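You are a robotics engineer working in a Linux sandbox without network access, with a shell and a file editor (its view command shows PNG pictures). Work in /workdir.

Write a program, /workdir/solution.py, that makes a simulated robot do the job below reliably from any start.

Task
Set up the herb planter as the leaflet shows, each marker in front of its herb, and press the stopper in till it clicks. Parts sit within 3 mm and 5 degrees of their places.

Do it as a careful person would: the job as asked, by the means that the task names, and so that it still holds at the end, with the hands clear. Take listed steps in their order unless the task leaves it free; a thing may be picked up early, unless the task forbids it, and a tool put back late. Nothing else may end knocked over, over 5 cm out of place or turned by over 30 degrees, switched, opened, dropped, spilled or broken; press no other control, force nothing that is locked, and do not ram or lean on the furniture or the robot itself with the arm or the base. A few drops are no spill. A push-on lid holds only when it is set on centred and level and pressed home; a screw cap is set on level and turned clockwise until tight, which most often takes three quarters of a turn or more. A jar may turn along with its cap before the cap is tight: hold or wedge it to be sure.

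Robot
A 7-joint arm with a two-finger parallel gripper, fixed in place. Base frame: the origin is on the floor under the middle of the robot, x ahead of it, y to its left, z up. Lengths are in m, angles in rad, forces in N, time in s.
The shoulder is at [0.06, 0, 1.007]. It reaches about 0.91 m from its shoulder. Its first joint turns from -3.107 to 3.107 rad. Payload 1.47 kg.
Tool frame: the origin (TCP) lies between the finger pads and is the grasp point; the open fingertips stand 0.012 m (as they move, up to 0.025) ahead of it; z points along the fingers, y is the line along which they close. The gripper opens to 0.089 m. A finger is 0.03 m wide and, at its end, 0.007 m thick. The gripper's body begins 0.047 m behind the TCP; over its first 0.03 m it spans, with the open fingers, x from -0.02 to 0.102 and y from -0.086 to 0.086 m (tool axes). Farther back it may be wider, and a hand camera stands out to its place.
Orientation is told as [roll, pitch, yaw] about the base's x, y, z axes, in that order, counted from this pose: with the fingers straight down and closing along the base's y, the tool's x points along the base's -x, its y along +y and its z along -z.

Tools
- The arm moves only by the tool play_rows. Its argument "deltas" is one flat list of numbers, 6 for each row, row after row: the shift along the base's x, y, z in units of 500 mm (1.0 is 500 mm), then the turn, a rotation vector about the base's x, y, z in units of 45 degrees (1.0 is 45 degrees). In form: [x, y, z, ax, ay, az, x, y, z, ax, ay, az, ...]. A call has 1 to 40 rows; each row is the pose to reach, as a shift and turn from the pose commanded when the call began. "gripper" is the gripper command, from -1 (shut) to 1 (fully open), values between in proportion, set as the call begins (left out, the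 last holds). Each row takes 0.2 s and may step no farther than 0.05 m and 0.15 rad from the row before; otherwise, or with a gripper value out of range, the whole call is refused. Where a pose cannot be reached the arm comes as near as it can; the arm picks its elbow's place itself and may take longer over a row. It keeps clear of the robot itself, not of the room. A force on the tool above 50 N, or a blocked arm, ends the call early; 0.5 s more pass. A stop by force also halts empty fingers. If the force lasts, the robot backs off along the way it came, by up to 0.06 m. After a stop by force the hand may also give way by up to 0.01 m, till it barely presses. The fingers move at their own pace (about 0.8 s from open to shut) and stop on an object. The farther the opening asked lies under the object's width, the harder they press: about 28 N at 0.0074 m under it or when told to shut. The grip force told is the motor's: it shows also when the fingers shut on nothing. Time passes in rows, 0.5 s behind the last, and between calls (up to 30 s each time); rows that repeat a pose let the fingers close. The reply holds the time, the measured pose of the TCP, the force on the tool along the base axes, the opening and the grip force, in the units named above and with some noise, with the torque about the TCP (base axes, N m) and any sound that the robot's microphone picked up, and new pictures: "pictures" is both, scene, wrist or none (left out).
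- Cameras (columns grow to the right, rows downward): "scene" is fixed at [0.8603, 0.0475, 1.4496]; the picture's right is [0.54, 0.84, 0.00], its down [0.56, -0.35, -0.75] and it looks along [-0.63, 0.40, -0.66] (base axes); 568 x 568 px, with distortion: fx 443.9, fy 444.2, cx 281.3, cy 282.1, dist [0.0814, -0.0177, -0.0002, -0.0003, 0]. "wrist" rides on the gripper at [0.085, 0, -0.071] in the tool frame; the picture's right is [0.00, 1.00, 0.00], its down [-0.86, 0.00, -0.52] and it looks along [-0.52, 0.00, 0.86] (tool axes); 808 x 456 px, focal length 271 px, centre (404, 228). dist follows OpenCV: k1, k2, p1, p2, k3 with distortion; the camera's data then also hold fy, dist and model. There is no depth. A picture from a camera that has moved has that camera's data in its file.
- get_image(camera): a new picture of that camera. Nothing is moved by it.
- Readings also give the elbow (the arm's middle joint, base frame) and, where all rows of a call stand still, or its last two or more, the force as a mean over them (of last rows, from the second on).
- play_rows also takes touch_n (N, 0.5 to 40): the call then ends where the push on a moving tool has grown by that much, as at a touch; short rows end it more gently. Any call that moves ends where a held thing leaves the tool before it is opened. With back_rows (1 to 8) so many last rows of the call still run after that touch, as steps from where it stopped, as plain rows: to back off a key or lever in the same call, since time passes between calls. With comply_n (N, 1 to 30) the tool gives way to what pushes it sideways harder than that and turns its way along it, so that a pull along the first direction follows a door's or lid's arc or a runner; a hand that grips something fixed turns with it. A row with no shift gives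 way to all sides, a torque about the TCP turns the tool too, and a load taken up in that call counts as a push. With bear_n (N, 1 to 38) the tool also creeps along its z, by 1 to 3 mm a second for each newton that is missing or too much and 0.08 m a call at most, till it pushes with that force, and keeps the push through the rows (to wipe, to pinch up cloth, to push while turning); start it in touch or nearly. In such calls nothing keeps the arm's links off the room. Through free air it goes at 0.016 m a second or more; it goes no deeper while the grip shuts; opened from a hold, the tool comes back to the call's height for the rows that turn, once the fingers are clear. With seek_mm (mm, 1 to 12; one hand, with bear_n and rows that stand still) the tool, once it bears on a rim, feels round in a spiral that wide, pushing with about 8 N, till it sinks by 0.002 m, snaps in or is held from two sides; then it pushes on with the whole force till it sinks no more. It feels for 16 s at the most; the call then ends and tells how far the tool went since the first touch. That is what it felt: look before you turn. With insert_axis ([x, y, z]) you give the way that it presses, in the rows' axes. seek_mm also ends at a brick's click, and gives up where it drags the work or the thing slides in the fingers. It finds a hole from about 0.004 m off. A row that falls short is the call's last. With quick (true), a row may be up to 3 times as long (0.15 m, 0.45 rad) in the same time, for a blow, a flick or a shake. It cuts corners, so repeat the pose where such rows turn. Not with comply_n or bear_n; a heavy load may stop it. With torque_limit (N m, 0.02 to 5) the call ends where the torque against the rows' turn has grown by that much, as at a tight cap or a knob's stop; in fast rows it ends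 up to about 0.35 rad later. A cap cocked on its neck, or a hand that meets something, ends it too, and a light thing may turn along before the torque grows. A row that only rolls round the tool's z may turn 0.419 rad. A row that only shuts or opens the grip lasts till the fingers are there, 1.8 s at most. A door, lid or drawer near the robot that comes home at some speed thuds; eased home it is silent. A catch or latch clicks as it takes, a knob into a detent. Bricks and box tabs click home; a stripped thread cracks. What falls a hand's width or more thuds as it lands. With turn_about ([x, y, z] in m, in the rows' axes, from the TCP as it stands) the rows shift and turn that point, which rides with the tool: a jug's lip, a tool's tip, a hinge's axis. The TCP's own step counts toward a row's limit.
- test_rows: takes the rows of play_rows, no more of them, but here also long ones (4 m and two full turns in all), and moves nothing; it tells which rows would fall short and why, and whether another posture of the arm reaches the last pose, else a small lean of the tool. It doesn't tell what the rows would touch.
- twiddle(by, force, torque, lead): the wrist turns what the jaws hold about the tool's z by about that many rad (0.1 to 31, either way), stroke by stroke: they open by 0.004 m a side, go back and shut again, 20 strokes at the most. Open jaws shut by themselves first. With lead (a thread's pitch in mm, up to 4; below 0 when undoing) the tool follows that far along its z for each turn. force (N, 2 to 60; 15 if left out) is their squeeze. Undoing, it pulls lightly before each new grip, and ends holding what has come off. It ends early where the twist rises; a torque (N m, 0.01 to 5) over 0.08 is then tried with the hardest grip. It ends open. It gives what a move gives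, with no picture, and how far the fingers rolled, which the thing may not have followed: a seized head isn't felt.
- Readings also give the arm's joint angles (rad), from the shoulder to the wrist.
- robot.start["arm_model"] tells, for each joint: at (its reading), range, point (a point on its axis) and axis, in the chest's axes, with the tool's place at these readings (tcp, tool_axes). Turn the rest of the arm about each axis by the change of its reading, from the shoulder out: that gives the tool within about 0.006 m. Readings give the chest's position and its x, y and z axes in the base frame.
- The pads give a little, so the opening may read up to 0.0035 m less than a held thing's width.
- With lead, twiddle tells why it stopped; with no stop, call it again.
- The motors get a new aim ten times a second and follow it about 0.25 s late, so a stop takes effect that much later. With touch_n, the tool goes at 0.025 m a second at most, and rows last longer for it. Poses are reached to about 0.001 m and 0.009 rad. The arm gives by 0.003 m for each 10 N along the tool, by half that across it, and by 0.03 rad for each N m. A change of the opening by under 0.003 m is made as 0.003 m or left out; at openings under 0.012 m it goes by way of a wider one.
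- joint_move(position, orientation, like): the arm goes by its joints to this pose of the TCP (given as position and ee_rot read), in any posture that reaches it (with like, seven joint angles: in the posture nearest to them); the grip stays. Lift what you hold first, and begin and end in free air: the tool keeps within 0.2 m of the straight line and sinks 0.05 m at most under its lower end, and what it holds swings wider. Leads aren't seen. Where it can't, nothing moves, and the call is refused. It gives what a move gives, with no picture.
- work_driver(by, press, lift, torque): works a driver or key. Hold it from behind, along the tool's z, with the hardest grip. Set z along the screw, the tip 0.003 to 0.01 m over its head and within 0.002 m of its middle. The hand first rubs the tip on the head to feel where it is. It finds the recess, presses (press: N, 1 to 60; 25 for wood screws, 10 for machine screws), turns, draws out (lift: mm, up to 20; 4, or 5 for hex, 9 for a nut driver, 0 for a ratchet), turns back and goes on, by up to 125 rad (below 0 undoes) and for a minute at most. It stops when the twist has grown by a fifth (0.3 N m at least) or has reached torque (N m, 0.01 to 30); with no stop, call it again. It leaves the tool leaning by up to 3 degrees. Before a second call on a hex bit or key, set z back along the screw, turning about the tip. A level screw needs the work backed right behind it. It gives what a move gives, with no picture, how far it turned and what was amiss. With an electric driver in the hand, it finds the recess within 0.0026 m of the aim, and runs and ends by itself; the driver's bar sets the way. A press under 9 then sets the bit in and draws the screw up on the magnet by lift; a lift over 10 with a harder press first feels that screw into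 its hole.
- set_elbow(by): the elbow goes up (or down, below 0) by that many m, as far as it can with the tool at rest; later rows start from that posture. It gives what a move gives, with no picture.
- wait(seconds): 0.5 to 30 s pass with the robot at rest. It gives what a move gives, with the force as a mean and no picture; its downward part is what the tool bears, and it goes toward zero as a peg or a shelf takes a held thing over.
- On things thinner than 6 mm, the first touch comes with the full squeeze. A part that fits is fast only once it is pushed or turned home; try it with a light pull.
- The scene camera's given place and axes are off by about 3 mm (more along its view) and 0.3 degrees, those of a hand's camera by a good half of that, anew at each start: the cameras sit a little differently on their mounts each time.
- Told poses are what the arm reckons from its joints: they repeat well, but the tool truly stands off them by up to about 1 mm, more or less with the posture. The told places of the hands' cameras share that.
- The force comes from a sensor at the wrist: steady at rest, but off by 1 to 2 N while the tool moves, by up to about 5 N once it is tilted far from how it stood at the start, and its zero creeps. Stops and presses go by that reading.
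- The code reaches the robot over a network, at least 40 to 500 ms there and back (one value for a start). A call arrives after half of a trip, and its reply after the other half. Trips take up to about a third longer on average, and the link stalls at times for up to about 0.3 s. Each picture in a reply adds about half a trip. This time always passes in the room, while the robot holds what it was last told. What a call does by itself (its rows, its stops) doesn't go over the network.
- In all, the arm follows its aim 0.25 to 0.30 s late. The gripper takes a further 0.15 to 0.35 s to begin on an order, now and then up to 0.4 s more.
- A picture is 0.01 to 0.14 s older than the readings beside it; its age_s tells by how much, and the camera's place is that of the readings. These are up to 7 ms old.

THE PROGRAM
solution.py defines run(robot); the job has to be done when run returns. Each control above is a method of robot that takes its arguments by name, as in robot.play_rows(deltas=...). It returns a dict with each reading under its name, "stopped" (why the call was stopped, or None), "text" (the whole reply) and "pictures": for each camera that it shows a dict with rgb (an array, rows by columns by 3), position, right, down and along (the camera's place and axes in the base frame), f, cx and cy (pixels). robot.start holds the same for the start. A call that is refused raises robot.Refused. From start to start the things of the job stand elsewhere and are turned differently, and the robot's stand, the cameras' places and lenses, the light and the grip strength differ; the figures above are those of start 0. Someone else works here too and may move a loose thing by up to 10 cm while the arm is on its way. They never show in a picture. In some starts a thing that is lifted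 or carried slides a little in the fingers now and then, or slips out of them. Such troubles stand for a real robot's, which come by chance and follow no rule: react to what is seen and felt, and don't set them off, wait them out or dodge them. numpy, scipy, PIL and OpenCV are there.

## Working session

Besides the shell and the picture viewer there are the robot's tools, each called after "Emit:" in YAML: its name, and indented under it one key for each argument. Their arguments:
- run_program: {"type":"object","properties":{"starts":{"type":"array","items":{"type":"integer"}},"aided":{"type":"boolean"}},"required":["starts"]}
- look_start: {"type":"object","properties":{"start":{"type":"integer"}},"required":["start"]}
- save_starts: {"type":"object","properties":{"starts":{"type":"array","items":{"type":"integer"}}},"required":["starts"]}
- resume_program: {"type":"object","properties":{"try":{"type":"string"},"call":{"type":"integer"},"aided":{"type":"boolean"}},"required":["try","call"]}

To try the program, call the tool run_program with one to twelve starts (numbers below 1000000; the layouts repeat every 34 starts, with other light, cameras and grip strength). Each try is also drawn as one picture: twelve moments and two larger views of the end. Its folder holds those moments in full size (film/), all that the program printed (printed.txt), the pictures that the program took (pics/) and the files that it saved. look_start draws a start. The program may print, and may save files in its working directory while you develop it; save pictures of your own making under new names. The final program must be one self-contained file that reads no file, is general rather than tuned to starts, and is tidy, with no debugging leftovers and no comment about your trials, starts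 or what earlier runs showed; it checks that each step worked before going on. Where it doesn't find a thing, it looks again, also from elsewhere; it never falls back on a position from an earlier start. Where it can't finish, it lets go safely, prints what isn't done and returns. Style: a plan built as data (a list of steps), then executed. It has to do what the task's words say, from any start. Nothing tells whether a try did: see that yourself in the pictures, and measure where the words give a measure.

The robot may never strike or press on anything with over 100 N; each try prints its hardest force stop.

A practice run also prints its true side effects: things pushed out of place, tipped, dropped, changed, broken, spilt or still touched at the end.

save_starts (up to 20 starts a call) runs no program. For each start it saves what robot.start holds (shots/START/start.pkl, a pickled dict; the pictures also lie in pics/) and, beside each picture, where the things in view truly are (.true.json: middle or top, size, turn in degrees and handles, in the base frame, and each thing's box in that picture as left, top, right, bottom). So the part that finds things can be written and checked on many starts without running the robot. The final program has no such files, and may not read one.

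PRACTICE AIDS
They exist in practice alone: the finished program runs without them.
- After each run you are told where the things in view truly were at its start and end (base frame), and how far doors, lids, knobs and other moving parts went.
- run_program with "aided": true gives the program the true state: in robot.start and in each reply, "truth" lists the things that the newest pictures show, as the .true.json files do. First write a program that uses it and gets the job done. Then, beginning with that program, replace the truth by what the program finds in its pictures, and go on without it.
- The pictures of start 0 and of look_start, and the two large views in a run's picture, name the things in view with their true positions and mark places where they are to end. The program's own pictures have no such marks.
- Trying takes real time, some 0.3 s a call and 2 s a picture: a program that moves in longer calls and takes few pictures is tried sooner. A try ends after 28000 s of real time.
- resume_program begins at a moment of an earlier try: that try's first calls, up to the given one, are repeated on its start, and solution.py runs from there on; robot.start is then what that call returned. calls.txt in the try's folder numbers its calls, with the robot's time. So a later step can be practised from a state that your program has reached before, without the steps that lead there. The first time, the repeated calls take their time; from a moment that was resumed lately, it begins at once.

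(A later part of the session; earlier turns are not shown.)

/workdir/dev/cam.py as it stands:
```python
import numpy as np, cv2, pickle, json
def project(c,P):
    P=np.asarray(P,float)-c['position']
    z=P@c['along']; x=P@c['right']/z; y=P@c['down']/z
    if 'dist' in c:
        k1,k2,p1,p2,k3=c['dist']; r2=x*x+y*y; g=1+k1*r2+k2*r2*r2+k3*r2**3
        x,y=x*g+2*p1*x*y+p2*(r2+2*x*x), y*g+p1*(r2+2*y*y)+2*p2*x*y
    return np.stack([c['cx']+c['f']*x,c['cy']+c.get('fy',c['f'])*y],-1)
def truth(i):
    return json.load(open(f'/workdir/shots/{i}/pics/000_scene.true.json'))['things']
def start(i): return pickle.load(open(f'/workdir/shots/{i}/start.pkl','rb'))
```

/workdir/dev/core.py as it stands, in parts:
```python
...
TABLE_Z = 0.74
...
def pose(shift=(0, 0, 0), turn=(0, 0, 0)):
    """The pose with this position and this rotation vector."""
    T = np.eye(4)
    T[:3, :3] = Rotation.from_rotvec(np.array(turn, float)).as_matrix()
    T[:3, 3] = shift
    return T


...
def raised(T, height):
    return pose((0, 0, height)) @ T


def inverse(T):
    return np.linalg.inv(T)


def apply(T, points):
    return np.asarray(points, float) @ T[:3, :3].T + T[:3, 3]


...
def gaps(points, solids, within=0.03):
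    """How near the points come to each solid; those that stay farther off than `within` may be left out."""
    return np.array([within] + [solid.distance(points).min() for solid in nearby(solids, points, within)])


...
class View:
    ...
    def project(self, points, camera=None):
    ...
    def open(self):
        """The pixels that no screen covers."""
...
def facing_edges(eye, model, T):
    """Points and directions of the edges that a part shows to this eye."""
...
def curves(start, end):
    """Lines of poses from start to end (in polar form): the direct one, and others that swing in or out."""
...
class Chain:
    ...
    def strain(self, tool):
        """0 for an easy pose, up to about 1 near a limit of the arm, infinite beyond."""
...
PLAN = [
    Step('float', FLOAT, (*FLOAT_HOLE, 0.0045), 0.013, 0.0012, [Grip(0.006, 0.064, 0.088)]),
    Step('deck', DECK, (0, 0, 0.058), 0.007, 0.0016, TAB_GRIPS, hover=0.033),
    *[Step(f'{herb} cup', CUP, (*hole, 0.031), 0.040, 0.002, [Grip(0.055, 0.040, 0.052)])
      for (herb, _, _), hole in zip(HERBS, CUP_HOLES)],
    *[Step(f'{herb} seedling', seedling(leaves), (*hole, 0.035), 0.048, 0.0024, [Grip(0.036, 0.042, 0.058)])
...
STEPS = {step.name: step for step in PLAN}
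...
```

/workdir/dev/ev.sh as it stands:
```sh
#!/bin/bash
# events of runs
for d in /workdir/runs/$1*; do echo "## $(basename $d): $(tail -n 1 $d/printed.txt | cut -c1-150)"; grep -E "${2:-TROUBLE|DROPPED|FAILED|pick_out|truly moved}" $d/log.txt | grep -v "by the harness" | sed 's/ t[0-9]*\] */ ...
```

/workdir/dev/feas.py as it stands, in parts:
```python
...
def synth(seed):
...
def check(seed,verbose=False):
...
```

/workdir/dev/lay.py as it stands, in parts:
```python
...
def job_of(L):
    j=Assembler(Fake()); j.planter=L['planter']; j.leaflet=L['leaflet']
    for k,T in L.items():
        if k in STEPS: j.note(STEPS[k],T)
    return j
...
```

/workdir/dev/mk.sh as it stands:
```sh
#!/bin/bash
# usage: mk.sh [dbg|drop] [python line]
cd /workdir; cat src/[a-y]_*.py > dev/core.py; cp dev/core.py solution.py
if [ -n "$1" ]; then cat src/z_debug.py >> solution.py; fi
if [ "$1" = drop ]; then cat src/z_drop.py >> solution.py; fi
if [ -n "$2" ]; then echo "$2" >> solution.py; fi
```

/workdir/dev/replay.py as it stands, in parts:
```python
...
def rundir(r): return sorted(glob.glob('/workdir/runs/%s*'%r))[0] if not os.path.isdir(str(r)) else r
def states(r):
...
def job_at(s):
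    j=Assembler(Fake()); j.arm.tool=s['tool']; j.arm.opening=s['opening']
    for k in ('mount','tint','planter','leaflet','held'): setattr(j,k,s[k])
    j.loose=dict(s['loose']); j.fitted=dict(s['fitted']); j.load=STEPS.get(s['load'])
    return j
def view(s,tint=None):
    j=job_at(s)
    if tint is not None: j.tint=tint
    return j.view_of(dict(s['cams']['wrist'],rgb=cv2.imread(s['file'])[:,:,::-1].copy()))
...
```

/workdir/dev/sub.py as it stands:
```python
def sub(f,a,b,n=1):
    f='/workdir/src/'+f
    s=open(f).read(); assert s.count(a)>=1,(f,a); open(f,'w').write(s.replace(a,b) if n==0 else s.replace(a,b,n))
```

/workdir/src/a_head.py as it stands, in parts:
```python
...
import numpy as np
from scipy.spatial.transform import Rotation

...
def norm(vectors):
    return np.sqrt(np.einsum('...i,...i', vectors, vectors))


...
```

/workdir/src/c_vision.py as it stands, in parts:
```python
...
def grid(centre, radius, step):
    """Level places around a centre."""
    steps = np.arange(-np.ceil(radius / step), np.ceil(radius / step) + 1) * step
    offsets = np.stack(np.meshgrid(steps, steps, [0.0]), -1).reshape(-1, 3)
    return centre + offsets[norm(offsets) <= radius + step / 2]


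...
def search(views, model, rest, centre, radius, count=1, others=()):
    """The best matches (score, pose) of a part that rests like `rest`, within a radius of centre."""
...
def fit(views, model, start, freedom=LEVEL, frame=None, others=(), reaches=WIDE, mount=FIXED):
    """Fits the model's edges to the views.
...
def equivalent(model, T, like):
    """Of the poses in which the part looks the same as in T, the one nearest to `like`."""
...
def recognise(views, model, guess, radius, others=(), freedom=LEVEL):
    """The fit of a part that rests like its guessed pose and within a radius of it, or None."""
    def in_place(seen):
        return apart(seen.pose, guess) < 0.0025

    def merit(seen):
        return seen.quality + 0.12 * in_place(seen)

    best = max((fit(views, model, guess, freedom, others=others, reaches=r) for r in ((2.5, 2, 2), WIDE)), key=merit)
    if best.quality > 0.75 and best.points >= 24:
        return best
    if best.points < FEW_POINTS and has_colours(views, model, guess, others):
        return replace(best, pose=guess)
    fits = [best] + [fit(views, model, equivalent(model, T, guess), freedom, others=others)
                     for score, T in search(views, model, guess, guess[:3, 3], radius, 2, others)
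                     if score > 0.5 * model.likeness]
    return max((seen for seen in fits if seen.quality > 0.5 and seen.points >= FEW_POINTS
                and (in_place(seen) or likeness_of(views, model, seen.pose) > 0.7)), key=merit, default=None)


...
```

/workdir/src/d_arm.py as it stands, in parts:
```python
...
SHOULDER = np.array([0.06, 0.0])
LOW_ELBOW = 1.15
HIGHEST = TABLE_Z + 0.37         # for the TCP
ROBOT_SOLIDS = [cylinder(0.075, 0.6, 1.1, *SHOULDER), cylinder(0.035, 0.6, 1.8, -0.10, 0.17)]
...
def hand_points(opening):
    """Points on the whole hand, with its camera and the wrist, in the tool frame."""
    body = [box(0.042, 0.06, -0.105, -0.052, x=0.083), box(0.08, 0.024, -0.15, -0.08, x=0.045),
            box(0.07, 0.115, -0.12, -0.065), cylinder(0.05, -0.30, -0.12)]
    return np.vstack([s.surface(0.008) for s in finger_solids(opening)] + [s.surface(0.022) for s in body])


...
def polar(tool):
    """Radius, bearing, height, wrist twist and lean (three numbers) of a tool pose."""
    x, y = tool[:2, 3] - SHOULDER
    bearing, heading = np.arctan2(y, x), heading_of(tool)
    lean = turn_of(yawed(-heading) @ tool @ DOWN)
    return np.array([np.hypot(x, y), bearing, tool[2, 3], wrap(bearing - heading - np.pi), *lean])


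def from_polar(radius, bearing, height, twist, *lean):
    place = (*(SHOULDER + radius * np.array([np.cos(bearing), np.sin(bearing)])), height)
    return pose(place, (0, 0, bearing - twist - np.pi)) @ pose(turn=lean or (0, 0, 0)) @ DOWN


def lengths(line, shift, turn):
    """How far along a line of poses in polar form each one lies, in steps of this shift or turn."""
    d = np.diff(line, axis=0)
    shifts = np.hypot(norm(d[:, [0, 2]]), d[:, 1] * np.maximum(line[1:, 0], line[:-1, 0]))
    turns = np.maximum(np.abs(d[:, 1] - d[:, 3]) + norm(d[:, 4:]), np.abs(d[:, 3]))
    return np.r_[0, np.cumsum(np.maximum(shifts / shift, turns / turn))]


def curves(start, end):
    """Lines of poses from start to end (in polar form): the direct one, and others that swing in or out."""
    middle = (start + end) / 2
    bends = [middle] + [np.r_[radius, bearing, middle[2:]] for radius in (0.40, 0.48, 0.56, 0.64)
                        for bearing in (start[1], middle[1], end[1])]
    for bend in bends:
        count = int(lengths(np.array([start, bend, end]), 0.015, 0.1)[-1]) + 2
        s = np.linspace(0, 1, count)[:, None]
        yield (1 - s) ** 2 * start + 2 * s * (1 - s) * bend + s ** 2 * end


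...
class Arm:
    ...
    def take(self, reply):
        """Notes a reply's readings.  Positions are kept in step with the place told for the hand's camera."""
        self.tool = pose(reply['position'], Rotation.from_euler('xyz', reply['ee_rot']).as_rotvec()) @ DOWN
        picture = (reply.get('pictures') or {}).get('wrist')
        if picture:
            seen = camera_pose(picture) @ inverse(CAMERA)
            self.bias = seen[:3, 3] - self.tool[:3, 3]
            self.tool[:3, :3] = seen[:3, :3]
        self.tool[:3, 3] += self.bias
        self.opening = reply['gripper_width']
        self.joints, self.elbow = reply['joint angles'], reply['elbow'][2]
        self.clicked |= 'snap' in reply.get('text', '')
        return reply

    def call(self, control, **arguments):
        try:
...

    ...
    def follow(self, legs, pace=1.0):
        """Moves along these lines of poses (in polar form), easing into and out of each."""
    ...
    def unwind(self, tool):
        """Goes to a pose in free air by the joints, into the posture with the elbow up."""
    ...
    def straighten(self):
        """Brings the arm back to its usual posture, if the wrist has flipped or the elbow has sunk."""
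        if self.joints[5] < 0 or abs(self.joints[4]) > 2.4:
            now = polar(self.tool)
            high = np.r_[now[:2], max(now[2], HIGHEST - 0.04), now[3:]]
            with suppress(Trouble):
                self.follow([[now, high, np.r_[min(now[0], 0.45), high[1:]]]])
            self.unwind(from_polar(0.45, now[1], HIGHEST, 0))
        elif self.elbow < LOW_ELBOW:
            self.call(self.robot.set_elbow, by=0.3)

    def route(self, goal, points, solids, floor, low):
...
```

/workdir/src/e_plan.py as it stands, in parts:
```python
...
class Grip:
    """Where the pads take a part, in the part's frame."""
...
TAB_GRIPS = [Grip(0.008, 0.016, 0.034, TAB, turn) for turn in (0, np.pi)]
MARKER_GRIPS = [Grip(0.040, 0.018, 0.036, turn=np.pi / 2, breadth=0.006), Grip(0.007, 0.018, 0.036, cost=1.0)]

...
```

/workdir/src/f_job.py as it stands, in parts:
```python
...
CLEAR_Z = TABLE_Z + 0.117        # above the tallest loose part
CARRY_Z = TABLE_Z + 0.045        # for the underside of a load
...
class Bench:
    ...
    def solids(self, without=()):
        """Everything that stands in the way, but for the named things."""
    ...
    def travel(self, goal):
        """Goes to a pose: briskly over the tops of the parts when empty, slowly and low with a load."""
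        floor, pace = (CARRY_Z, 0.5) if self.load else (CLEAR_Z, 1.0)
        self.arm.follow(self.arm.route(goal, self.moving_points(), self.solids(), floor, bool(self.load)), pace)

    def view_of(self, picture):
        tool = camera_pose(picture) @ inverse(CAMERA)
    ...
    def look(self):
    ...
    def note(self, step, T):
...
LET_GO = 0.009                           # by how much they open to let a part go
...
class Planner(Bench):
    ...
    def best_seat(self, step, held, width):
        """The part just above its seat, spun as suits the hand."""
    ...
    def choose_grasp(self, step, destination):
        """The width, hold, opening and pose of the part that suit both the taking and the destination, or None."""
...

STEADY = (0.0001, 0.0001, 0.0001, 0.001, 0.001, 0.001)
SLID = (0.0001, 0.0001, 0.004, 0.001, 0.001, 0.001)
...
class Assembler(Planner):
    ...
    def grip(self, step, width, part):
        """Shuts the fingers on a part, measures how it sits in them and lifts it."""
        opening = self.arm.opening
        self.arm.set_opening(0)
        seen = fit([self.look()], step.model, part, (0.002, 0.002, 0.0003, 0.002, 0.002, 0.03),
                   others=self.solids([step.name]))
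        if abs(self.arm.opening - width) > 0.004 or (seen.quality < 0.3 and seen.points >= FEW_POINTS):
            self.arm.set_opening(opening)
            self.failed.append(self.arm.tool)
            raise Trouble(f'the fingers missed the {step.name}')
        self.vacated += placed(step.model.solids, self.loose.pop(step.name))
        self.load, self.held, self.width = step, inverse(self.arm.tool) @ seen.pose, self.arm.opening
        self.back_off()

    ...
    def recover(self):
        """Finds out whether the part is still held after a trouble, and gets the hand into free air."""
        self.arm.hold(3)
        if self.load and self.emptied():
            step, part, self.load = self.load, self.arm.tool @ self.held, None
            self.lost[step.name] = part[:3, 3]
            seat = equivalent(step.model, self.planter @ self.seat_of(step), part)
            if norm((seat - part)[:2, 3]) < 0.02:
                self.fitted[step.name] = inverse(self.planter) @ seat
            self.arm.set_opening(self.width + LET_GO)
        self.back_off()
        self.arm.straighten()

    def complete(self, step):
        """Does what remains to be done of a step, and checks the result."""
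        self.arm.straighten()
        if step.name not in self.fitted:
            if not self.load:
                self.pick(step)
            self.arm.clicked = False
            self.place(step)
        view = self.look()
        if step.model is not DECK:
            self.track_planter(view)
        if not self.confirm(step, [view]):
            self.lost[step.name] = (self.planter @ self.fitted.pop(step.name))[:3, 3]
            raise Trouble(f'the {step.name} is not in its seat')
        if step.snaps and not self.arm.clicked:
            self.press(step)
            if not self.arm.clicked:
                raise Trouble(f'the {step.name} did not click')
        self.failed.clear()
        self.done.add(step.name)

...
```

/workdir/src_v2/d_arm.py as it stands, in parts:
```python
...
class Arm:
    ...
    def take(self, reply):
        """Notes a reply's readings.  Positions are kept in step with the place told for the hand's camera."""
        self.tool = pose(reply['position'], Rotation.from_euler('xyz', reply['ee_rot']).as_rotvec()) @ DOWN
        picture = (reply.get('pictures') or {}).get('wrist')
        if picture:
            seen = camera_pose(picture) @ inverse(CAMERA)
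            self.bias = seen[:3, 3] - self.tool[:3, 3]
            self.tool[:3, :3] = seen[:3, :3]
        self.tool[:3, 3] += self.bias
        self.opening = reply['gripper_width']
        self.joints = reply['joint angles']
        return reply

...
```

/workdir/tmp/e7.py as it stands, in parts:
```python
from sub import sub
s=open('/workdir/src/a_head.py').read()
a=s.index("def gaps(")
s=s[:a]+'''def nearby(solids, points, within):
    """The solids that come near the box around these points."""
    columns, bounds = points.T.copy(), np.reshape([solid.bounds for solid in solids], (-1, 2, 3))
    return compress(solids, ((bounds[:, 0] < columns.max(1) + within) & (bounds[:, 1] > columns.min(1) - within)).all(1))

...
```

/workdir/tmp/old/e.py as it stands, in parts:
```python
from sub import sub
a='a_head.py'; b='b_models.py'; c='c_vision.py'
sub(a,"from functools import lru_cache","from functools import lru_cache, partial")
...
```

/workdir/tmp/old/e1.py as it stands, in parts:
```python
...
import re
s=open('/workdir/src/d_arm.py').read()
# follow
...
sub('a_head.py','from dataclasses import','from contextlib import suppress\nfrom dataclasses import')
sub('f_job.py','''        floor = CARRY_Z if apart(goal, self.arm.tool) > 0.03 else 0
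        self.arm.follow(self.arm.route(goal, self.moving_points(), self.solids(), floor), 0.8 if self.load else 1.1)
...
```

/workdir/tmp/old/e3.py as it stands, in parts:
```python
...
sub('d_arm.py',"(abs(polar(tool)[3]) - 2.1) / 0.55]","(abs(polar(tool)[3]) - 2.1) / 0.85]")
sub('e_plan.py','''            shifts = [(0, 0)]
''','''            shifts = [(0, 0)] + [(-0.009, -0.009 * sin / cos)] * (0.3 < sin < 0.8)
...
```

```bash
cd /workdir; cat dev/draw.py dev/sheet.py; ls dev; cat > dev/t1.py <<'E'
from replay import *
S=states('022_start171')
ims=[]
m=STEPS['rosemary seedling'].model
for k in (46,47):
    s=S[k]; v=view(s); im=cv2.imread(s['file'])
    T=pose((0.290,0.128,0.74)); T2=pose((0.2797,0.1304,0.74))
    raw=im.copy()
    for TT,c in ((T,(0,255,0)),(T2,(0,0,255))):
        p,_=facing_edges(v.eye,m,TT)
        for u in v.project(p): cv2.circle(im,(int(u[0]),int(u[1])),1,c,-1)
    ims.append(np.hstack([cv2.resize(x[100:400,250:560],None,fx=2,fy=2,interpolation=cv2.INTER_CUBIC) for x in (raw,im)]))
cv2.imwrite('/workdir/tmp/a.png',np.vstack(ims))
E
dev/py dev/t1.py
```

```text
from core import *
def overlay(v,model,T,others=(),half=None,size=400,gain=1.3,centre=None):
    P=apply(T,np.mean([s.frame[:3,3] for s in model.solids[:1]],0)) if centre is None else centre
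    half=half or 1.3*norm(model.edges[:,:3]-model.edges[:,:3].mean(0)).max()
    uv=v.project(P); d=(P-v.eye)@v.camera[:3,2]; h=half*v.lens['f']/d
    k=size/2/h; A=np.array([[k,0,size/2-uv[0]*k],[0,k,size/2-uv[1]*k]])
    im=np.clip(cv2.warpAffine(v.lens['rgb'][:,:,::-1],A,(size,size),flags=cv2.INTER_CUBIC).astype(float)*gain,0,255).astype(np.uint8)
    pt,nr,found,cl=measure_edges(v,model,T,others,1.5)
    for p,f,c in zip(v.project(pt),found,cl):
        good=c>0.3 and norm(p-f)<0.8
        cv2.circle(im,tuple(np.round((A@[*p,1])*8).astype(int)),10,(0,255,0) if good else (0,0,255),-1,cv2.LINE_AA,3)
    return im
import sys,cv2,pickle,numpy as np
sys.path.insert(0,'/workdir/dev')
from cam import project
def pic(run,n): return pickle.load(open(f'/workdir/runs/{run}/{n}.pkl','rb'))['pictures']['wrist']
def crop(c,P,half=0.04,size=330,gain=1):
    uv=project(c,P); d=(np.array(P)-c['position'])@c['along']; h=half*c['f']/d*1.1
    M=np.array([[size/2/h,0,size/2-uv[0]*size/2/h],[0,size/2/h,size/2-uv[1]*size/2/h]])
    return np.clip(cv2.warpAffine(c['rgb'][:,:,::-1],M,(size,size),flags=cv2.INTER_CUBIC).astype(float)*gain,0,255).astype(np.uint8)
def grid(ims,n,out='/workdir/tmp/a.png'):
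    ims=list(ims)
    while len(ims)%n: ims.append(ims[0]*0)
    cv2.imwrite(out,np.vstack([np.hstack(ims[r:r+n]) for r in range(0,len(ims),n)]))
base.py
cam.py
core.py
data.py
dims.py
draw.py
ev.sh
feas.py
lay.py
meas.py
mk.sh
py
replay.py
sheet.py
stat.py
step.sh
sub.py
t1.py
```

View /workdir/tmp/a.png

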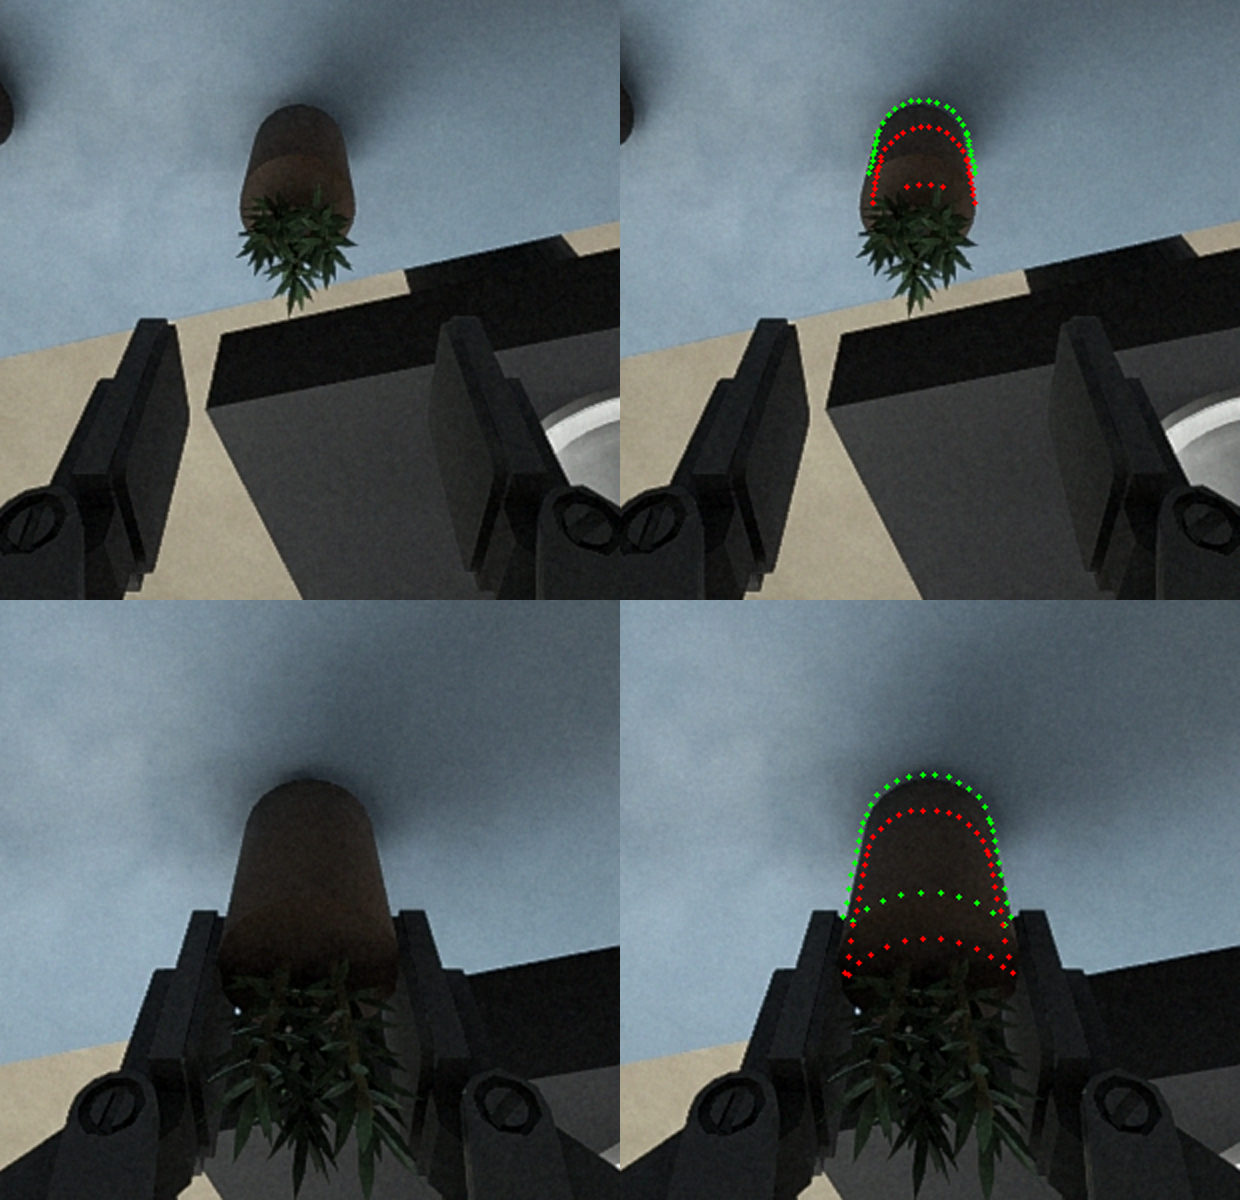

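```bash
cd /workdir; for d in runs/0[12]*; do [ -f $d/log.txt ] && grep -q DROPPED $d/log.txt && continue; [ -f $d/log.txt ] && awk -v d=$(basename $d) '/== /{s=$0; sub(/.*== */,"",s)} /stop:/ && !/changed by as much/ && !/heard: snap/ {print d, s, $0}' $d/log.txt; done | sed 's/ \+/ /g' | cut -c1-260 | tail -30; echo; grep -c "truly slid" runs/02[12]*/log.txt
```

```text
016_start100 basil seedling [c168 p59 t457] stop: stopped in row 23: the held thing left the tool; the commanded pose is now the measured one ['heard: thud'] F [0.0, -0.8, 0.2] w 0.0243 [455.7 272.6 963.2] h170.2 l0.3
016_start102 rosemary marker [c218 p78 t568] stop: stopped in row 11: the held thing left the tool; the commanded pose is now the measured one [] F [-0.3, -0.1, -0.6] w 0.0264 [418.2 555.4 925.3] h-42.8 l13.8
017_start102 deck [c61 p24 t150] stop: stopped in row 12: the held thing left the tool [] F [0.2, -0.3, 0.0] w 0.0 [291.3 416.1 814.1] h-173.6 l0.2
017_start102 rosemary marker [c259 p84 t743] stop: stopped in row 13: the held thing left the tool ['heard: thud'] F [-0.3, 0.0, -0.2] w 0.0 [ 423.4 371.8 1059.9] h135.6 l0.2
019_start108 basil seedling [c148 p49 t413] stop: stopped in row 10: the held thing left the tool ['heard: thud'] F [-0.7, 0.4, 0.3] w 0.0105 [195.7 481.1 923.4] h1.7 l0.3
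021_start166 basil cup [c163 p57 t397] stop: stopped in row 14: the held thing left the tool [] F [-0.7, 0.6, -0.3] w 0.0076 [522.8 226.5 847.3] h132.9 l0.1
021_start166 thyme seedling [c269 p90 t713] stop: stopped in row 4: the held thing left the tool [] F [-0.3, 0.5, -1.7] w 0.0108 [633.1 294.9 888.9] h-75.4 l0.4

runs/021_start138/log.txt:3
runs/021_start142/log.txt:0
runs/021_start144/log.txt:2
runs/021_start152/log.txt:10
runs/021_start162/log.txt:0
runs/021_start166/log.txt:12
runs/022_start170/log.txt:0
runs/022_start171/log.txt:7
runs/022_start173/log.txt:1
runs/022_start182/log.txt:1
runs/022_start186/log.txt:1
runs/022_start200/log.txt:5
```

```bash
cd /workdir; W=150 dev/ev.sh 020 "DROPPED|pick_out|FAILED"; W=150 dev/ev.sh 021_start166 "pick_out"; cat dev/feas.py dev/lay.py
```

```text
## 020_start111: KeyError: 'basil seedling'
[c42 p17] DROPPED float at [505.2 397.1 857.3] h131.2 l0.1 planter frame [110.4 -56.4 206.6]
[c57 p23] pick_out ('float', True, '[457.7 342.3 751.2] h-62.9 l81.5') 52.3s
[c176 p57] DROPPED basil cup at [350.3 619. 856.8] h-149.5 l0.2 planter frame [-132.2 66.7 181.2]
[c194 p63] pick_out ('basil cup', True, '[272.4 872.3 762.3] h-15.0 l82.6') 117.8s
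[c230 p72] DROPPED thyme cup at [354.8 628.5 857.6] h-92.3 l0.2 planter frame [-129.6 77.9 180.1]
[c244 p78] pick_out ('thyme cup', True, '[266.2 752.9 792.6] h77.5 l0.3') 88.7s
[c258 p84] pick_out ('thyme cup', True, '[266.3 753.2 792.5] h44.7 l0.3') 80.0s
[c272 p90] pick_out ('thyme cup', True, '[266.2 753. 793. ] h-38.6 l0.2') 83.6s
[c286 p96] pick_out ('thyme cup', True, '[266. 753.1 792.4] h59.4 l0.3') 80.6s
[c300 p102] pick_out ('thyme cup', True, '[266.2 753.2 792.7] h-103.5 l0.1') 69.7s
[c321 p111] pick_out ('thyme cup', True, '[266.3 752.9 792.7] h87.3 l0.4') 173.7s
[c336 p117] pick_out ('thyme cup', True, '[417.1 525.3 772.6] h-4.5 l5.1') 91.9s
[c442 p152] pick_out ('basil seedling', False, None) 132.4s
[c471 p165] pick_out ('basil seedling', False, None) 213.0s
[c499 p178] pick_out ('basil seedling', False, None) 175.8s
[c512 p178] FAILED basil seedling
[c535 p178] FAILED thyme seedling
[c558 p178] FAILED rosemary marker
## 020_start112: Not done: deck, rosemary cup, basil cup, thyme cup, rosemary seedling, basil seedling, thyme seedling, rosemary marker, basil marker, thyme marker, fi
[c53 p19] DROPPED deck at [ 392.8 -120.3 888.4] h-78.9 l0.2 planter frame [ 39.9 -138.9 188.7]
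[c68 p25] pick_out ('deck', True, '[ 457.8 -109.7 740.3] h-82.7 l0.0') 47.8s
[c83 p31] pick_out ('deck', True, '[ 457.8 -109.8 740.1] h-82.7 l0.0') 41.6s
[c98 p37] pick_out ('deck', True, '[ 457.8 -109.8 740.3] h-82.7 l0.0') 52.4s
[c113 p43] pick_out ('deck', True, '[ 457.7 -109.7 740.1] h-82.7 l0.0') 60.7s
[c128 p49] pick_out ('deck', True, '[ 457.9 -109.7 740.1] h-82.7 l0.0') 39.1s
[c143 p55] pick_out ('deck', True, '[ 457.8 -109.8 740.1] h-82.8 l0.0') 60.1s
[c158 p61] pick_out ('deck', True, '[ 457.8 -109.7 740.3] h-82.7 l0.0') 56.6s
## 020_start113: KeyError: 'rosemary marker'
[c91 p33] DROPPED rosemary cup at [330.1 533.9 856.9] h-95.7 l0.3 planter frame [-140.9 5.2 178.7]
[c112 p42] pick_out ('rosemary cup', True, '[309.6 554.5 760.5] h-165.5 l82.3') 204.2s
[c126 p48] pick_out ('rosemary cup', True, '[309.9 554.8 760.4] h172.8 l82.7') 79.8s
[c139 p54] pick_out ('rosemary cup', True, '[309.7 554.4 760.5] h-173.3 l82.3') 90.8s
[c153 p60] pick_out ('rosemary cup', True, '[309.8 554.6 760.6] h-155.4 l82.7') 83.9s
[c167 p66] pick_out ('rosemary cup', True, '[309.8 554.7 760.6] h167.8 l82.6') 97.8s
[c181 p72] pick_out ('rosemary cup', True, '[309.8 554.3 760.3] h174.4 l82.4') 90.8s
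[c194 p78] pick_out ('rosemary cup', True, '[196.4 582.3 739.7] h3.5 l0.0') 87.3s
[c227 p87] DROPPED basil cup at [381.1 475.9 857.2] h-6.0 l0.1 planter frame [-65.7 -11.5 180. ]
[c241 p93] pick_out ('basil cup', True, '[315.2 477.4 810.4] h0.3 l0.0') 77.1s
[c274 p105] pick_out ('thyme cup', True, '[309.4 554.4 760.6] h-135.8 l82.5') 110.2s
[c326 p119] DROPPED basil seedling at [367.7 394.5 856.9] h-6.9 l0.2 planter frame [-27.1 -84. 184.3]
[c341 p125] pick_out ('basil seedling', True, '[349.4 407.2 739.6] h-8.8 l0.0') 67.1s
[c397 p140] DROPPED rosemary marker at [536.7 153.5 857.5] h26.9 l0.2 planter frame [ 251.2 -174.3 161.6]
[c412 p146] pick_out ('rosemary marker', True, '[524.6 -50.9 743.3] h-177.8 l89.9') 83.0s
[c433 p152] pick_out ('rosemary marker', False, None) 0.1s
[c481 p172] pick_out ('rosemary marker', False, None) 148.8s
[c510 p185] pick_out ('rosemary marker', False, None) 141.7s
[c518 p189] pick_out ('rosemary marker', False, None) 1.3s
[c545 p201] pick_out ('rosemary marker', False, None) 168.5s
[c591 p221] pick_out ('rosemary marker', False, None) 159.3s
[c618 p233] FAILED rosemary marker
[c632 p236] DROPPED basil marker at [471.7 218.7 856.9] h67.0 l0.1 planter frame [ 159.7 -162.4 160.9]
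[c653 p245] pick_out ('basil marker', False, None) 137.1s
[c682 p258] pick_out ('basil marker', False, None) 220.5s
[c710 p271] pick_out ('basil marker', False, None) 208.5s
[c736 p283] pick_out ('basil marker', False, None) 156.8s
[c765 p296] pick_out ('basil marker', False, None) 191.9s
[c793 p309] pick_out ('basil marker', False, None) 193.2s
[c822 p321] pick_out ('basil marker', False, None) 169.6s
[c851 p334] pick_out ('basil marker', False, None) 191.4s
[c879 p347] pick_out ('basil marker', False, None) 204.1s
[c908 p359] pick_out ('basil marker', False, None) 178.7s
[c925 p366] pick_out ('basil marker', True, '[492.8 211.4 744.8] h51.3 l0.0') 54.4s
[c978 p378] FAILED basil marker
[c1035 p395] DROPPED stopper at [510.3 362.3 856.6] h157.7 l0.2 planter frame [107.2 -23.2 149.8]
[c1061 p405] pick_out ('stopper', True, '[517.7 369.1 827. ] h148.5 l0.0') 38.6s
## 020_start114: Not done: basil cup, thyme cup, rosemary seedling, basil seedling, thyme seedling, rosemary marker, basil marker, thyme marker, filler neck, stopper
[c90 p33] DROPPED rosemary cup at [387.9 556.2 856.5] h-118.5 l0.1 planter frame [-98.2 11. 178.3]
[c113 p43] pick_out ('rosemary cup', True, '[357. 563.1 810.8] h-6.2 l0.0') 88.3s
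[c146 p52] DROPPED basil cup at [273.1 657.3 857.7] h-104.8 l0.2 planter frame [-251.1 4.6 181.5]
[c160 p58] pick_out ('basil cup', True, '[118.6 624. 761.2] h177.7 l82.6') 102.5s
[c235 p75] FAILED basil cup
[c273 p75] FAILED thyme cup
## 021_start166: Not done: rosemary marker, basil marker, thyme marker, filler neck, stopper
[c179 p63] pick_out ('basil cup', True, '[484.7 228.6 740. ] h8.9 l0.0') 67.2s
[c296 p100] pick_out ('thyme seedling', True, '[557.9 228.7 748.6] h138.0 l32.1') 62.9s
[c312 p107] pick_out ('thyme seedling', True, '[558.1 228.7 748.3] h167.5 l32.1') 55.8s
[c328 p114] pick_out ('thyme seedling', True, '[558.2 228.5 748.6] h169.2 l32.3') 54.0s
from lay import *
import time
def synth(seed):
    rng=np.random.default_rng(seed); L0=layout(seed%34)
    for _ in range(300):
        M=pose((*rng.uniform(-0.05,0.05,2),0)); L={k:M@T for k,T in L0.items()}
        u=rng.random(); L['planter']=L['planter']@yawed(rng.uniform(-.3,.3)+(np.pi if u<0.3 else rng.uniform(-3,3) if u<0.5 else 0))
        L['deck']=L['deck']@yawed(np.pi*(rng.random()<0.2))
        if max(polar(T)[0] for k,T in L.items() if k!='leaflet')>0.85 or polar(L['planter'])[0]>0.68 or min(polar(T)[0] for T in L.values())<0.2: continue
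        j=job_of(L); pts=np.vstack([s.surface(0.01) for s in placed(PLANTER.solids,L['planter'])])
        if gaps(pts,j.solids(['planter'])).min()>0.012: return L
    return L0
def check(seed,verbose=False):
    j=job_of(synth(seed)); t=time.time(); out=[]
    j.arm.tool=survey_poses(polar(j.planter)[1])[2]
    for st in PLAN:
        g=j.choose_grasp(st,j.best_seat)
        if g is None:
            out.append('%s NONE r%.2f>%.2f'%(st.name,polar(j.loose[st.name])[0],polar(j.planter@pose(st.seat))[0])); seat=j.planter@pose(st.seat)
        else:
            w,held,op,part=g; c,seat=j.best_seat(st,held,w); tool=part@inverse(held)
            try:
                j.arm.opening=op; j.arm.route(raised(tool,CLEAR_Z-apply(tool,hand_points(round(op,3)))[:,2].min()),j.moving_points(),j.solids(),CLEAR_Z,False)
                T=j.loose.pop(st.name); j.arm.tool=raised(tool,0.045); j.arm.opening=w; j.load,j.held=st,held
                goal=raised(seat,CLEAR_Z-seat[2,3])@inverse(held); j.arm.route(goal,j.moving_points(),j.solids(),CARRY_Z,True)
            except Trouble: out.append('%s NOWAY %s'%(st.name,bool(j.load)))
            j.arm.tool=raised(seat,CLEAR_Z-seat[2,3])@inverse(held); j.load=None
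            room=gaps(apply(seat@inverse(held),hand_points(round(w+LET_GO,3))),j.solids([st.name])).min()
            lean=np.degrees(np.pi-lean_of(held))
            if room<0.002 or lean>31: out.append('%s lean%.0f room%.1f'%(st.name,lean,room*1000))
        j.loose.pop(st.name,None); j.fitted[st.name]=pose(st.seat)@yawed(heading_of(inverse(j.planter)@seat))
    print(seed,'r%.2f yaw%.0f'%(polar(j.planter)[0],np.degrees(wrap(heading_of(j.planter)-polar(j.planter)[1]+np.pi/2))),'%.0fs'%(time.time()-t),'; '.join(out),flush=True)
if __name__=='__main__':
    for s in eval(sys.argv[1]): check(s)
from replay import *
import json
TN={'water level float':'float','planter deck':'deck','purple basil seedling':'basil seedling','golden thyme seedling':'thyme seedling','filler stopper':'stopper','green herb planter':'planter'}
def layout(n):
    th=[]
    for f in glob.glob('/workdir/shots/%d/pics/*.true.json'%n):
        for t in json.load(open(f))['things']:
            if not any(t['name']==u['name'] and t['centre']==u['centre'] for u in th): th.append(t)
    L={}; cups=iter(('rosemary cup','basil cup','thyme cup'))
    for t in th:
        k=next(cups) if t['name']=='planting cup' else TN.get(t['name'],t['name'])
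        if k in STEPS or k in('planter','leaflet'):
            T=pose((*t['centre'][:2],TABLE_Z+(0.004 if 'marker' in k else 0)),(0,0,np.radians(t['yaw'])))
            L[k]=T@pose((0,-0.095,0)) if k=='leaflet' else T
    if 'leaflet' not in L and 'planter' in L:
        r,b=polar(L['planter'])[:2]; pts=np.vstack([s.surface(0.01) for k,T in L.items() for s in placed((STEPS[k].model if k in STEPS else PLANTER).solids,T)])
        for d in np.arange(0.09,0.5,0.02):
            L['leaflet']=pose(from_polar(r+d,b,TABLE_Z,0)[:3,3],(0,0,b-np.pi/2))
            if gaps(pts,placed(LEAFLET.solids,L['leaflet']),0.1).min()>0.035: break
    return L
def job_of(L):
    j=Assembler(Fake()); j.planter=L['planter']; j.leaflet=L['leaflet']
    for k,T in L.items():
        if k in STEPS: j.note(STEPS[k],T)
    return j
if __name__=='__main__':
    R={}
    for n in range(34):
        L=layout(n); r,b=polar(L['planter'])[:2]
        for k,T in L.items(): R.setdefault(k.split()[-1],[]).append(polar(T)[0])
        R.setdefault('yaw',[]).append(np.degrees(wrap(heading_of(L['planter'])-b+np.pi/2))); R.setdefault('n',[]).append(len(L))
    for k,v in R.items(): v=np.sort(v); print(k,len(v),v[:3],np.median(v).round(2),v[-6:]) if k not in('yaw','n') else print(k,v.round().astype(int))
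```

```bash
cd /workdir; rm -rf src_v4; cp -r src src_v4; cat > dev/t1.py <<'E'
from sub import sub
sub('d_arm.py','''        """Brings the arm back to its usual posture, if the wrist has flipped or the elbow has sunk."""
        if self.joints[5] < 0 or abs(self.joints[4]) > 2.4:
            now = polar(self.tool)
            high = np.r_[now[:2], max(now[2], HIGHEST - 0.04), now[3:]]
            with suppress(Trouble):
                self.follow([[now, high, np.r_[min(now[0], 0.45), high[1:]]]])
            self.unwind(from_polar(0.45, now[1], HIGHEST, 0))
        elif self.elbow < LOW_ELBOW:
            self.call(self.robot.set_elbow, by=0.3)
''','''        """Brings the arm back to its usual posture, if the elbow has swung aside or the wrist has flipped."""
        if abs(self.joints[2]) > 0.7 or abs(self.joints[4]) > 2.4 or self.joints[5] < 0:
            now = polar(self.tool)
            high = np.r_[np.clip(now[0], 0.35, 0.5), now[1], HIGHEST - 0.04, now[3:]]
            with suppress(Trouble):
                self.follow([[now, np.r_[now[:2], max(now[2], TABLE_Z + 0.2), now[3:]], high]])
            self.unwind(from_polar(*high[:2], HIGHEST, np.clip(now[3], -2, 2)))
''')
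sub('d_arm.py','''        self.joints, self.elbow = reply['joint angles'], reply['elbow'][2]
''','''        self.joints = reply['joint angles']
''')
sub('d_arm.py','LOW_ELBOW = 1.15\n','')
sub('f_job.py','''        floor, pace = (CARRY_Z, 0.5) if self.load else (CLEAR_Z, 1.0)
''','''        floor, pace = (CARRY_Z, 0.5) if self.load else (CLEAR_Z, 1.0)
        if not self.load:
            self.arm.straighten()
''')
sub('f_job.py','''        self.arm.straighten()
        if step.name not in self.fitted:''','''        if step.name not in self.fitted:''')
sub('c_vision.py','''    fits = [best] + [fit(views, model, equivalent(model, T, guess), freedom, others=others)
                     for score, T in search(views, model, guess, guess[:3, 3], radius, 2, others)
                     if score > 0.5 * model.likeness]
''','''    matches = search(views, model, guess, guess[:3, 3], radius, 2, others)
    starts = [equivalent(model, T, guess) for score, T in matches if score > 0.5 * model.likeness]
    fits = [best] + [fit(views, model, pose(shift) @ T, freedom, others=others)
                     for T in starts for shift in grid(np.zeros(3), 2 * model.probe, 1.5 * model.probe)]
''')
sub('f_job.py','''        seen = fit([self.look()], step.model, part, (0.002, 0.002, 0.0003, 0.002, 0.002, 0.03),
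                   others=self.solids([step.name]))
''','''        views, others = [self.look()], self.solids([step.name])
        seen = fit(views, step.model, part, GRIPPED, others=others)
        if seen.quality < 0.65:
            seen = recognise(views, step.model, part, 0.015, others) or seen
''')
sub('f_job.py','''STEADY = (''','''GRIPPED = (0.002, 0.002, 0.0003, 0.002, 0.002, 0.03)
STEADY = (''')
sub('e_plan.py','''MARKER_GRIPS = [Grip(0.040, 0.018, 0.036, turn=np.pi / 2, breadth=0.006), Grip(0.007, 0.018, 0.036, cost=1.0)]''',
'''MARKER_GRIPS = [Grip(0.040, 0.018, 0.036, turn=np.pi / 2, breadth=0.006), Grip(0.007, 0.018, 0.036, cost=1.0),
                Grip(0.007, 0.022, 0.036, cost=1.5), Grip(0.007, 0.025, 0.036, cost=2.0)]''')
E
dev/py dev/t1.py; dev/mk.sh dbg; cat > dev/t2.py <<'E'
from feas import *
for r,k in (('022_start200',73),):
    s=states(r)[k]; j=job_at(s)
    for n,T in list(j.loose.items()): j.note(STEPS[n],T)
    for n in ('rosemary marker','thyme marker'):
        st=STEPS[n]; t=time.time(); g=j.choose_grasp(st,j.best_seat); print(n,time.time()-t, g and (g[0],g[2],E(inverse(g[1]))))
        if g:
            c,seat=j.best_seat(st,g[1],g[0]); print(c,gaps(apply(seat@inverse(g[1]),hand_points(round(g[0]+LET_GO,3))),j.solids([st.name])).min())
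check(28)
S=states('022_start171'); m=STEPS['rosemary seedling'].model
for k in (46,47):
    s=S[k]; j=job_at(s); t=time.time(); r=recognise([view(s)],m,pose((0.2797,0.1304,0.74)),0.13 if k==46 else 0.015,j.solids(['rosemary seedling'])); print(P(r.pose),r.quality,time.time()-t)
E
dev/py dev/t2.py
```

```text
rosemary marker 6.670948266983032 (0.007, 0.027, '[ 5.23  0.   53.81] r[  -0. -156.   -0.]')
5.174587662581919 0.0015923110254246415
thyme marker 4.52585768699646 (0.04, 0.06, '[ 0.    1.27 43.6 ] r[ 124.19 -124.19    6.51]')
2.7591299754464633 0.0070520921354745685
28 r0.67 yaw-16 63s basil seedling NOWAY True; basil seedling lean42 room2.3; rosemary marker lean24 room1.1; thyme marker lean12 room0.5
[289.42 129.95 740.  ] h-0.2 l0.0 1.0 0.20017600059509277
[289.11 127.97 740.  ] h-0.0 l0.0 0.98361665 0.18184518814086914
```

```bash
cd /workdir; cat > dev/t2.py <<'E'
from feas import *
j=job_of(synth(28))
for st in PLAN[:6]:
    j.loose.pop(st.name); j.fitted[st.name]=pose(st.seat)
st=STEPS['basil seedling']; w,held,op,part=j.choose_grasp(st,j.best_seat); c,seat=j.best_seat(st,held,w); tool=part@inverse(held)
j.loose.pop(st.name); j.arm.tool=raised(tool,0.045); j.arm.opening=w; j.load,j.held=st,held
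goal=raised(seat,CLEAR_Z-seat[2,3])@inverse(held)
a,b=polar(j.arm.tool),polar(goal); print(a,b)
for line in curves(a,b):
    print(np.array([j.arm.chain.strain(from_polar(*w)) for w in line[::4]]))
E
dev/py dev/t2.py | cut -c1-160
```

```text
[ 0.84  1.23  0.86 -2.65 -0.   -0.73  0.  ] [ 0.68  0.89  0.93  2.39 -0.   -0.73  0.  ]
[0.64  inf  inf  inf  inf  inf  inf  inf  inf  inf  inf  inf 0.   0.02]
[0.64 0.06 0.   0.06  inf  inf  inf  inf  inf  inf 0.92 0.   0.   0.   0.02]
[0.64 0.06 0.   0.06  inf  inf  inf  inf  inf  inf 0.92 0.   0.   0.   0.02]
[0.64 0.06 0.   0.03  inf  inf  inf  inf  inf  inf  inf 0.   0.   0.   0.   0.12]
[0.64 0.04 0.2   inf  inf  inf  inf  inf  inf  inf  inf 0.   0.   0.02]
[0.64 0.04 0.2   inf  inf  inf  inf  inf  inf  inf  inf 0.   0.   0.02]
[0.64 0.05 0.15  inf  inf  inf  inf  inf  inf  inf  inf 0.   0.   0.   0.12]
[0.64 0.21  inf  inf  inf  inf  inf  inf  inf  inf  inf 0.   0.   0.02]
[0.64 0.21  inf  inf  inf  inf  inf  inf  inf  inf  inf 0.   0.   0.02]
[0.64 0.21  inf  inf  inf  inf  inf  inf  inf  inf  inf 0.   0.   0.02]
[0.64 1.03  inf  inf  inf  inf  inf  inf  inf  inf  inf  inf 0.   0.02]
[0.64 1.03  inf  inf  inf  inf  inf  inf  inf  inf  inf  inf 0.   0.02]
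[0.64 1.03  inf  inf  inf  inf  inf  inf  inf  inf  inf  inf 0.   0.02]
```

```bash
cd /workdir; cat > dev/t1.py <<'E'
from sub import sub
sub('d_arm.py','''    bends = [middle] + [np.r_[radius, bearing, middle[2:]] for radius in (0.40, 0.48, 0.56, 0.64)
                        for bearing in (start[1], middle[1], end[1])]
    for bend in bends:
        count = int(lengths(np.array([start, bend, end]), 0.015, 0.1)[-1]) + 2
        s = np.linspace(0, 1, count)[:, None]
        yield (1 - s) ** 2 * start + 2 * s * (1 - s) * bend + s ** 2 * end
''','''    bends = [[middle]] + [[np.r_[radius, way[1], middle[2:]]] for radius in (0.40, 0.48, 0.56, 0.64)
                          for way in (start, middle, end)]
    bends += [[np.r_[radius, way[1:4], 0, 0, 0] for way in (start, end)] for radius in (0.34, 0.46)]
    for bend in bends:
        ways = np.array([start, *bend, end])
        yield BPoly(ways[:, None], (0, 1))(np.linspace(0, 1, int(lengths(ways, 0.015, 0.1)[-1]) + 2))
''')
sub('a_head.py','from scipy.spatial','from scipy.interpolate import BPoly\nfrom scipy.spatial')
E
dev/py dev/t1.py; dev/mk.sh dbg; dev/py dev/t2.py | tail -2 | cut -c1-160
cat > dev/drops.py <<'E'
# the close looks of every pick_out, with the truth
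from replay import *
import re
TN={'float':'water level float','deck':'planter deck','basil seedling':'purple basil seedling','thyme seedling':'golden thyme seedling','stopper':'filler stopper'}
def cases(run):
    d=rundir(run); S=states(d); out=[]; seen=set()
    for l in open(d+'/log.txt'):
        m=re.match(r"\[c\d+ p(\d+) t\d+\]\s+(?:search|identify) (.*?) 3 ",l)
        if m and int(m[1]) not in seen:
            k=int(m[1]); seen.add(k); name=m[2]
            ss=S[k-2:k+1]
            if 'cup' in name: name=next((n for n in STEPS if 'cup' in n and n not in ss[-1]['loose'] and n not in ss[-1]['fitted']),name)
            tn='planting cup' if 'cup' in name else TN.get(name,name)
            aim=np.mean([s['tool'][:3,3] for s in ss],0)
            c=[t for s in ss for t in s['truth'] or [] if t['name']==tn]
            j=job_at(ss[-1]); kn=j.solids()
            c=[t for t in c if tn!='planting cup' or gaps(np.array([t['centre']]),kn).min()>-0.012 or not any('cup' in n for n in list(j.fitted)+list(j.loose))]
            if c:
                t=min(c,key=lambda t:norm(t['centre']-aim)); dist=np.mean([norm(t['centre']-view(s).eye) for s in ss])
                key=(name,tuple(np.round(np.array(t['centre'])/0.004)))
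                if dist<0.26 and sum(o[0]==key for o in out)<2: out.append((key,k,name,t,ss,dist))
    return [o[1:] for o in out]
if __name__=='__main__':
    for r in sys.argv[1:]:
        for k,name,t,ss,dist in cases(r): print(r,k,name,t['centre'],t['tilt'],t['yaw'],'%.2f'%dist)
E
dev/py dev/drops.py 020_start111 020_start112 020_start113 020_start114 021_start166
```

```text
[0.64 0.39 0.31 0.2  0.09 0.02 0.   0.   0.   0.   0.   0.   0.   0.   0.   0.   0.   0.   0.   0.   0.   0.   0.   0.   0.01 0.04 0.09 0.12]
[0.64 0.38 0.28 0.15 0.04 0.   0.   0.   0.   0.   0.   0.   0.   0.   0.   0.   0.   0.   0.   0.   0.   0.03 0.08 0.11]
020_start111 23 float [0.415, 0.344, 0.757] 82 -65.0 0.26
020_start113 42 rosemary cup [0.196, 0.582, 0.766] 0 -97.0 0.26
020_start113 54 rosemary cup [0.287, 0.567, 0.765] 83 -116.0 0.24
020_start113 66 rosemary cup [0.196, 0.582, 0.766] 0 -97.0 0.26
020_start113 90 basil cup [0.314, 0.477, 0.837] 0 -138.0 0.24
020_start113 105 thyme cup [0.287, 0.567, 0.765] 83 -116.0 0.24
020_start113 125 basil seedling [0.349, 0.407, 0.791] 0 58.0 0.23
020_start113 146 rosemary marker [0.541, -0.043, 0.743] 90 -64.0 0.26
020_start113 245 basil marker [0.494, 0.213, 0.76] 90 55.0 0.25
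020_start113 255 basil marker [0.494, 0.213, 0.76] 90 55.0 0.24
020_start113 402 stopper [0.518, 0.369, 0.835] 0 24.0 0.26
020_start113 405 stopper [0.518, 0.369, 0.835] 0 24.0 0.25
020_start114 40 rosemary cup [0.356, 0.563, 0.837] 0 167.0 0.24
020_start114 58 basil cup [0.11, 0.649, 0.765] 83 38.0 0.24
021_start166 100 thyme seedling [0.567, 0.255, 0.792] 32 -171.0 0.23
021_start166 107 thyme seedling [0.567, 0.255, 0.792] 32 -171.0 0.22
```

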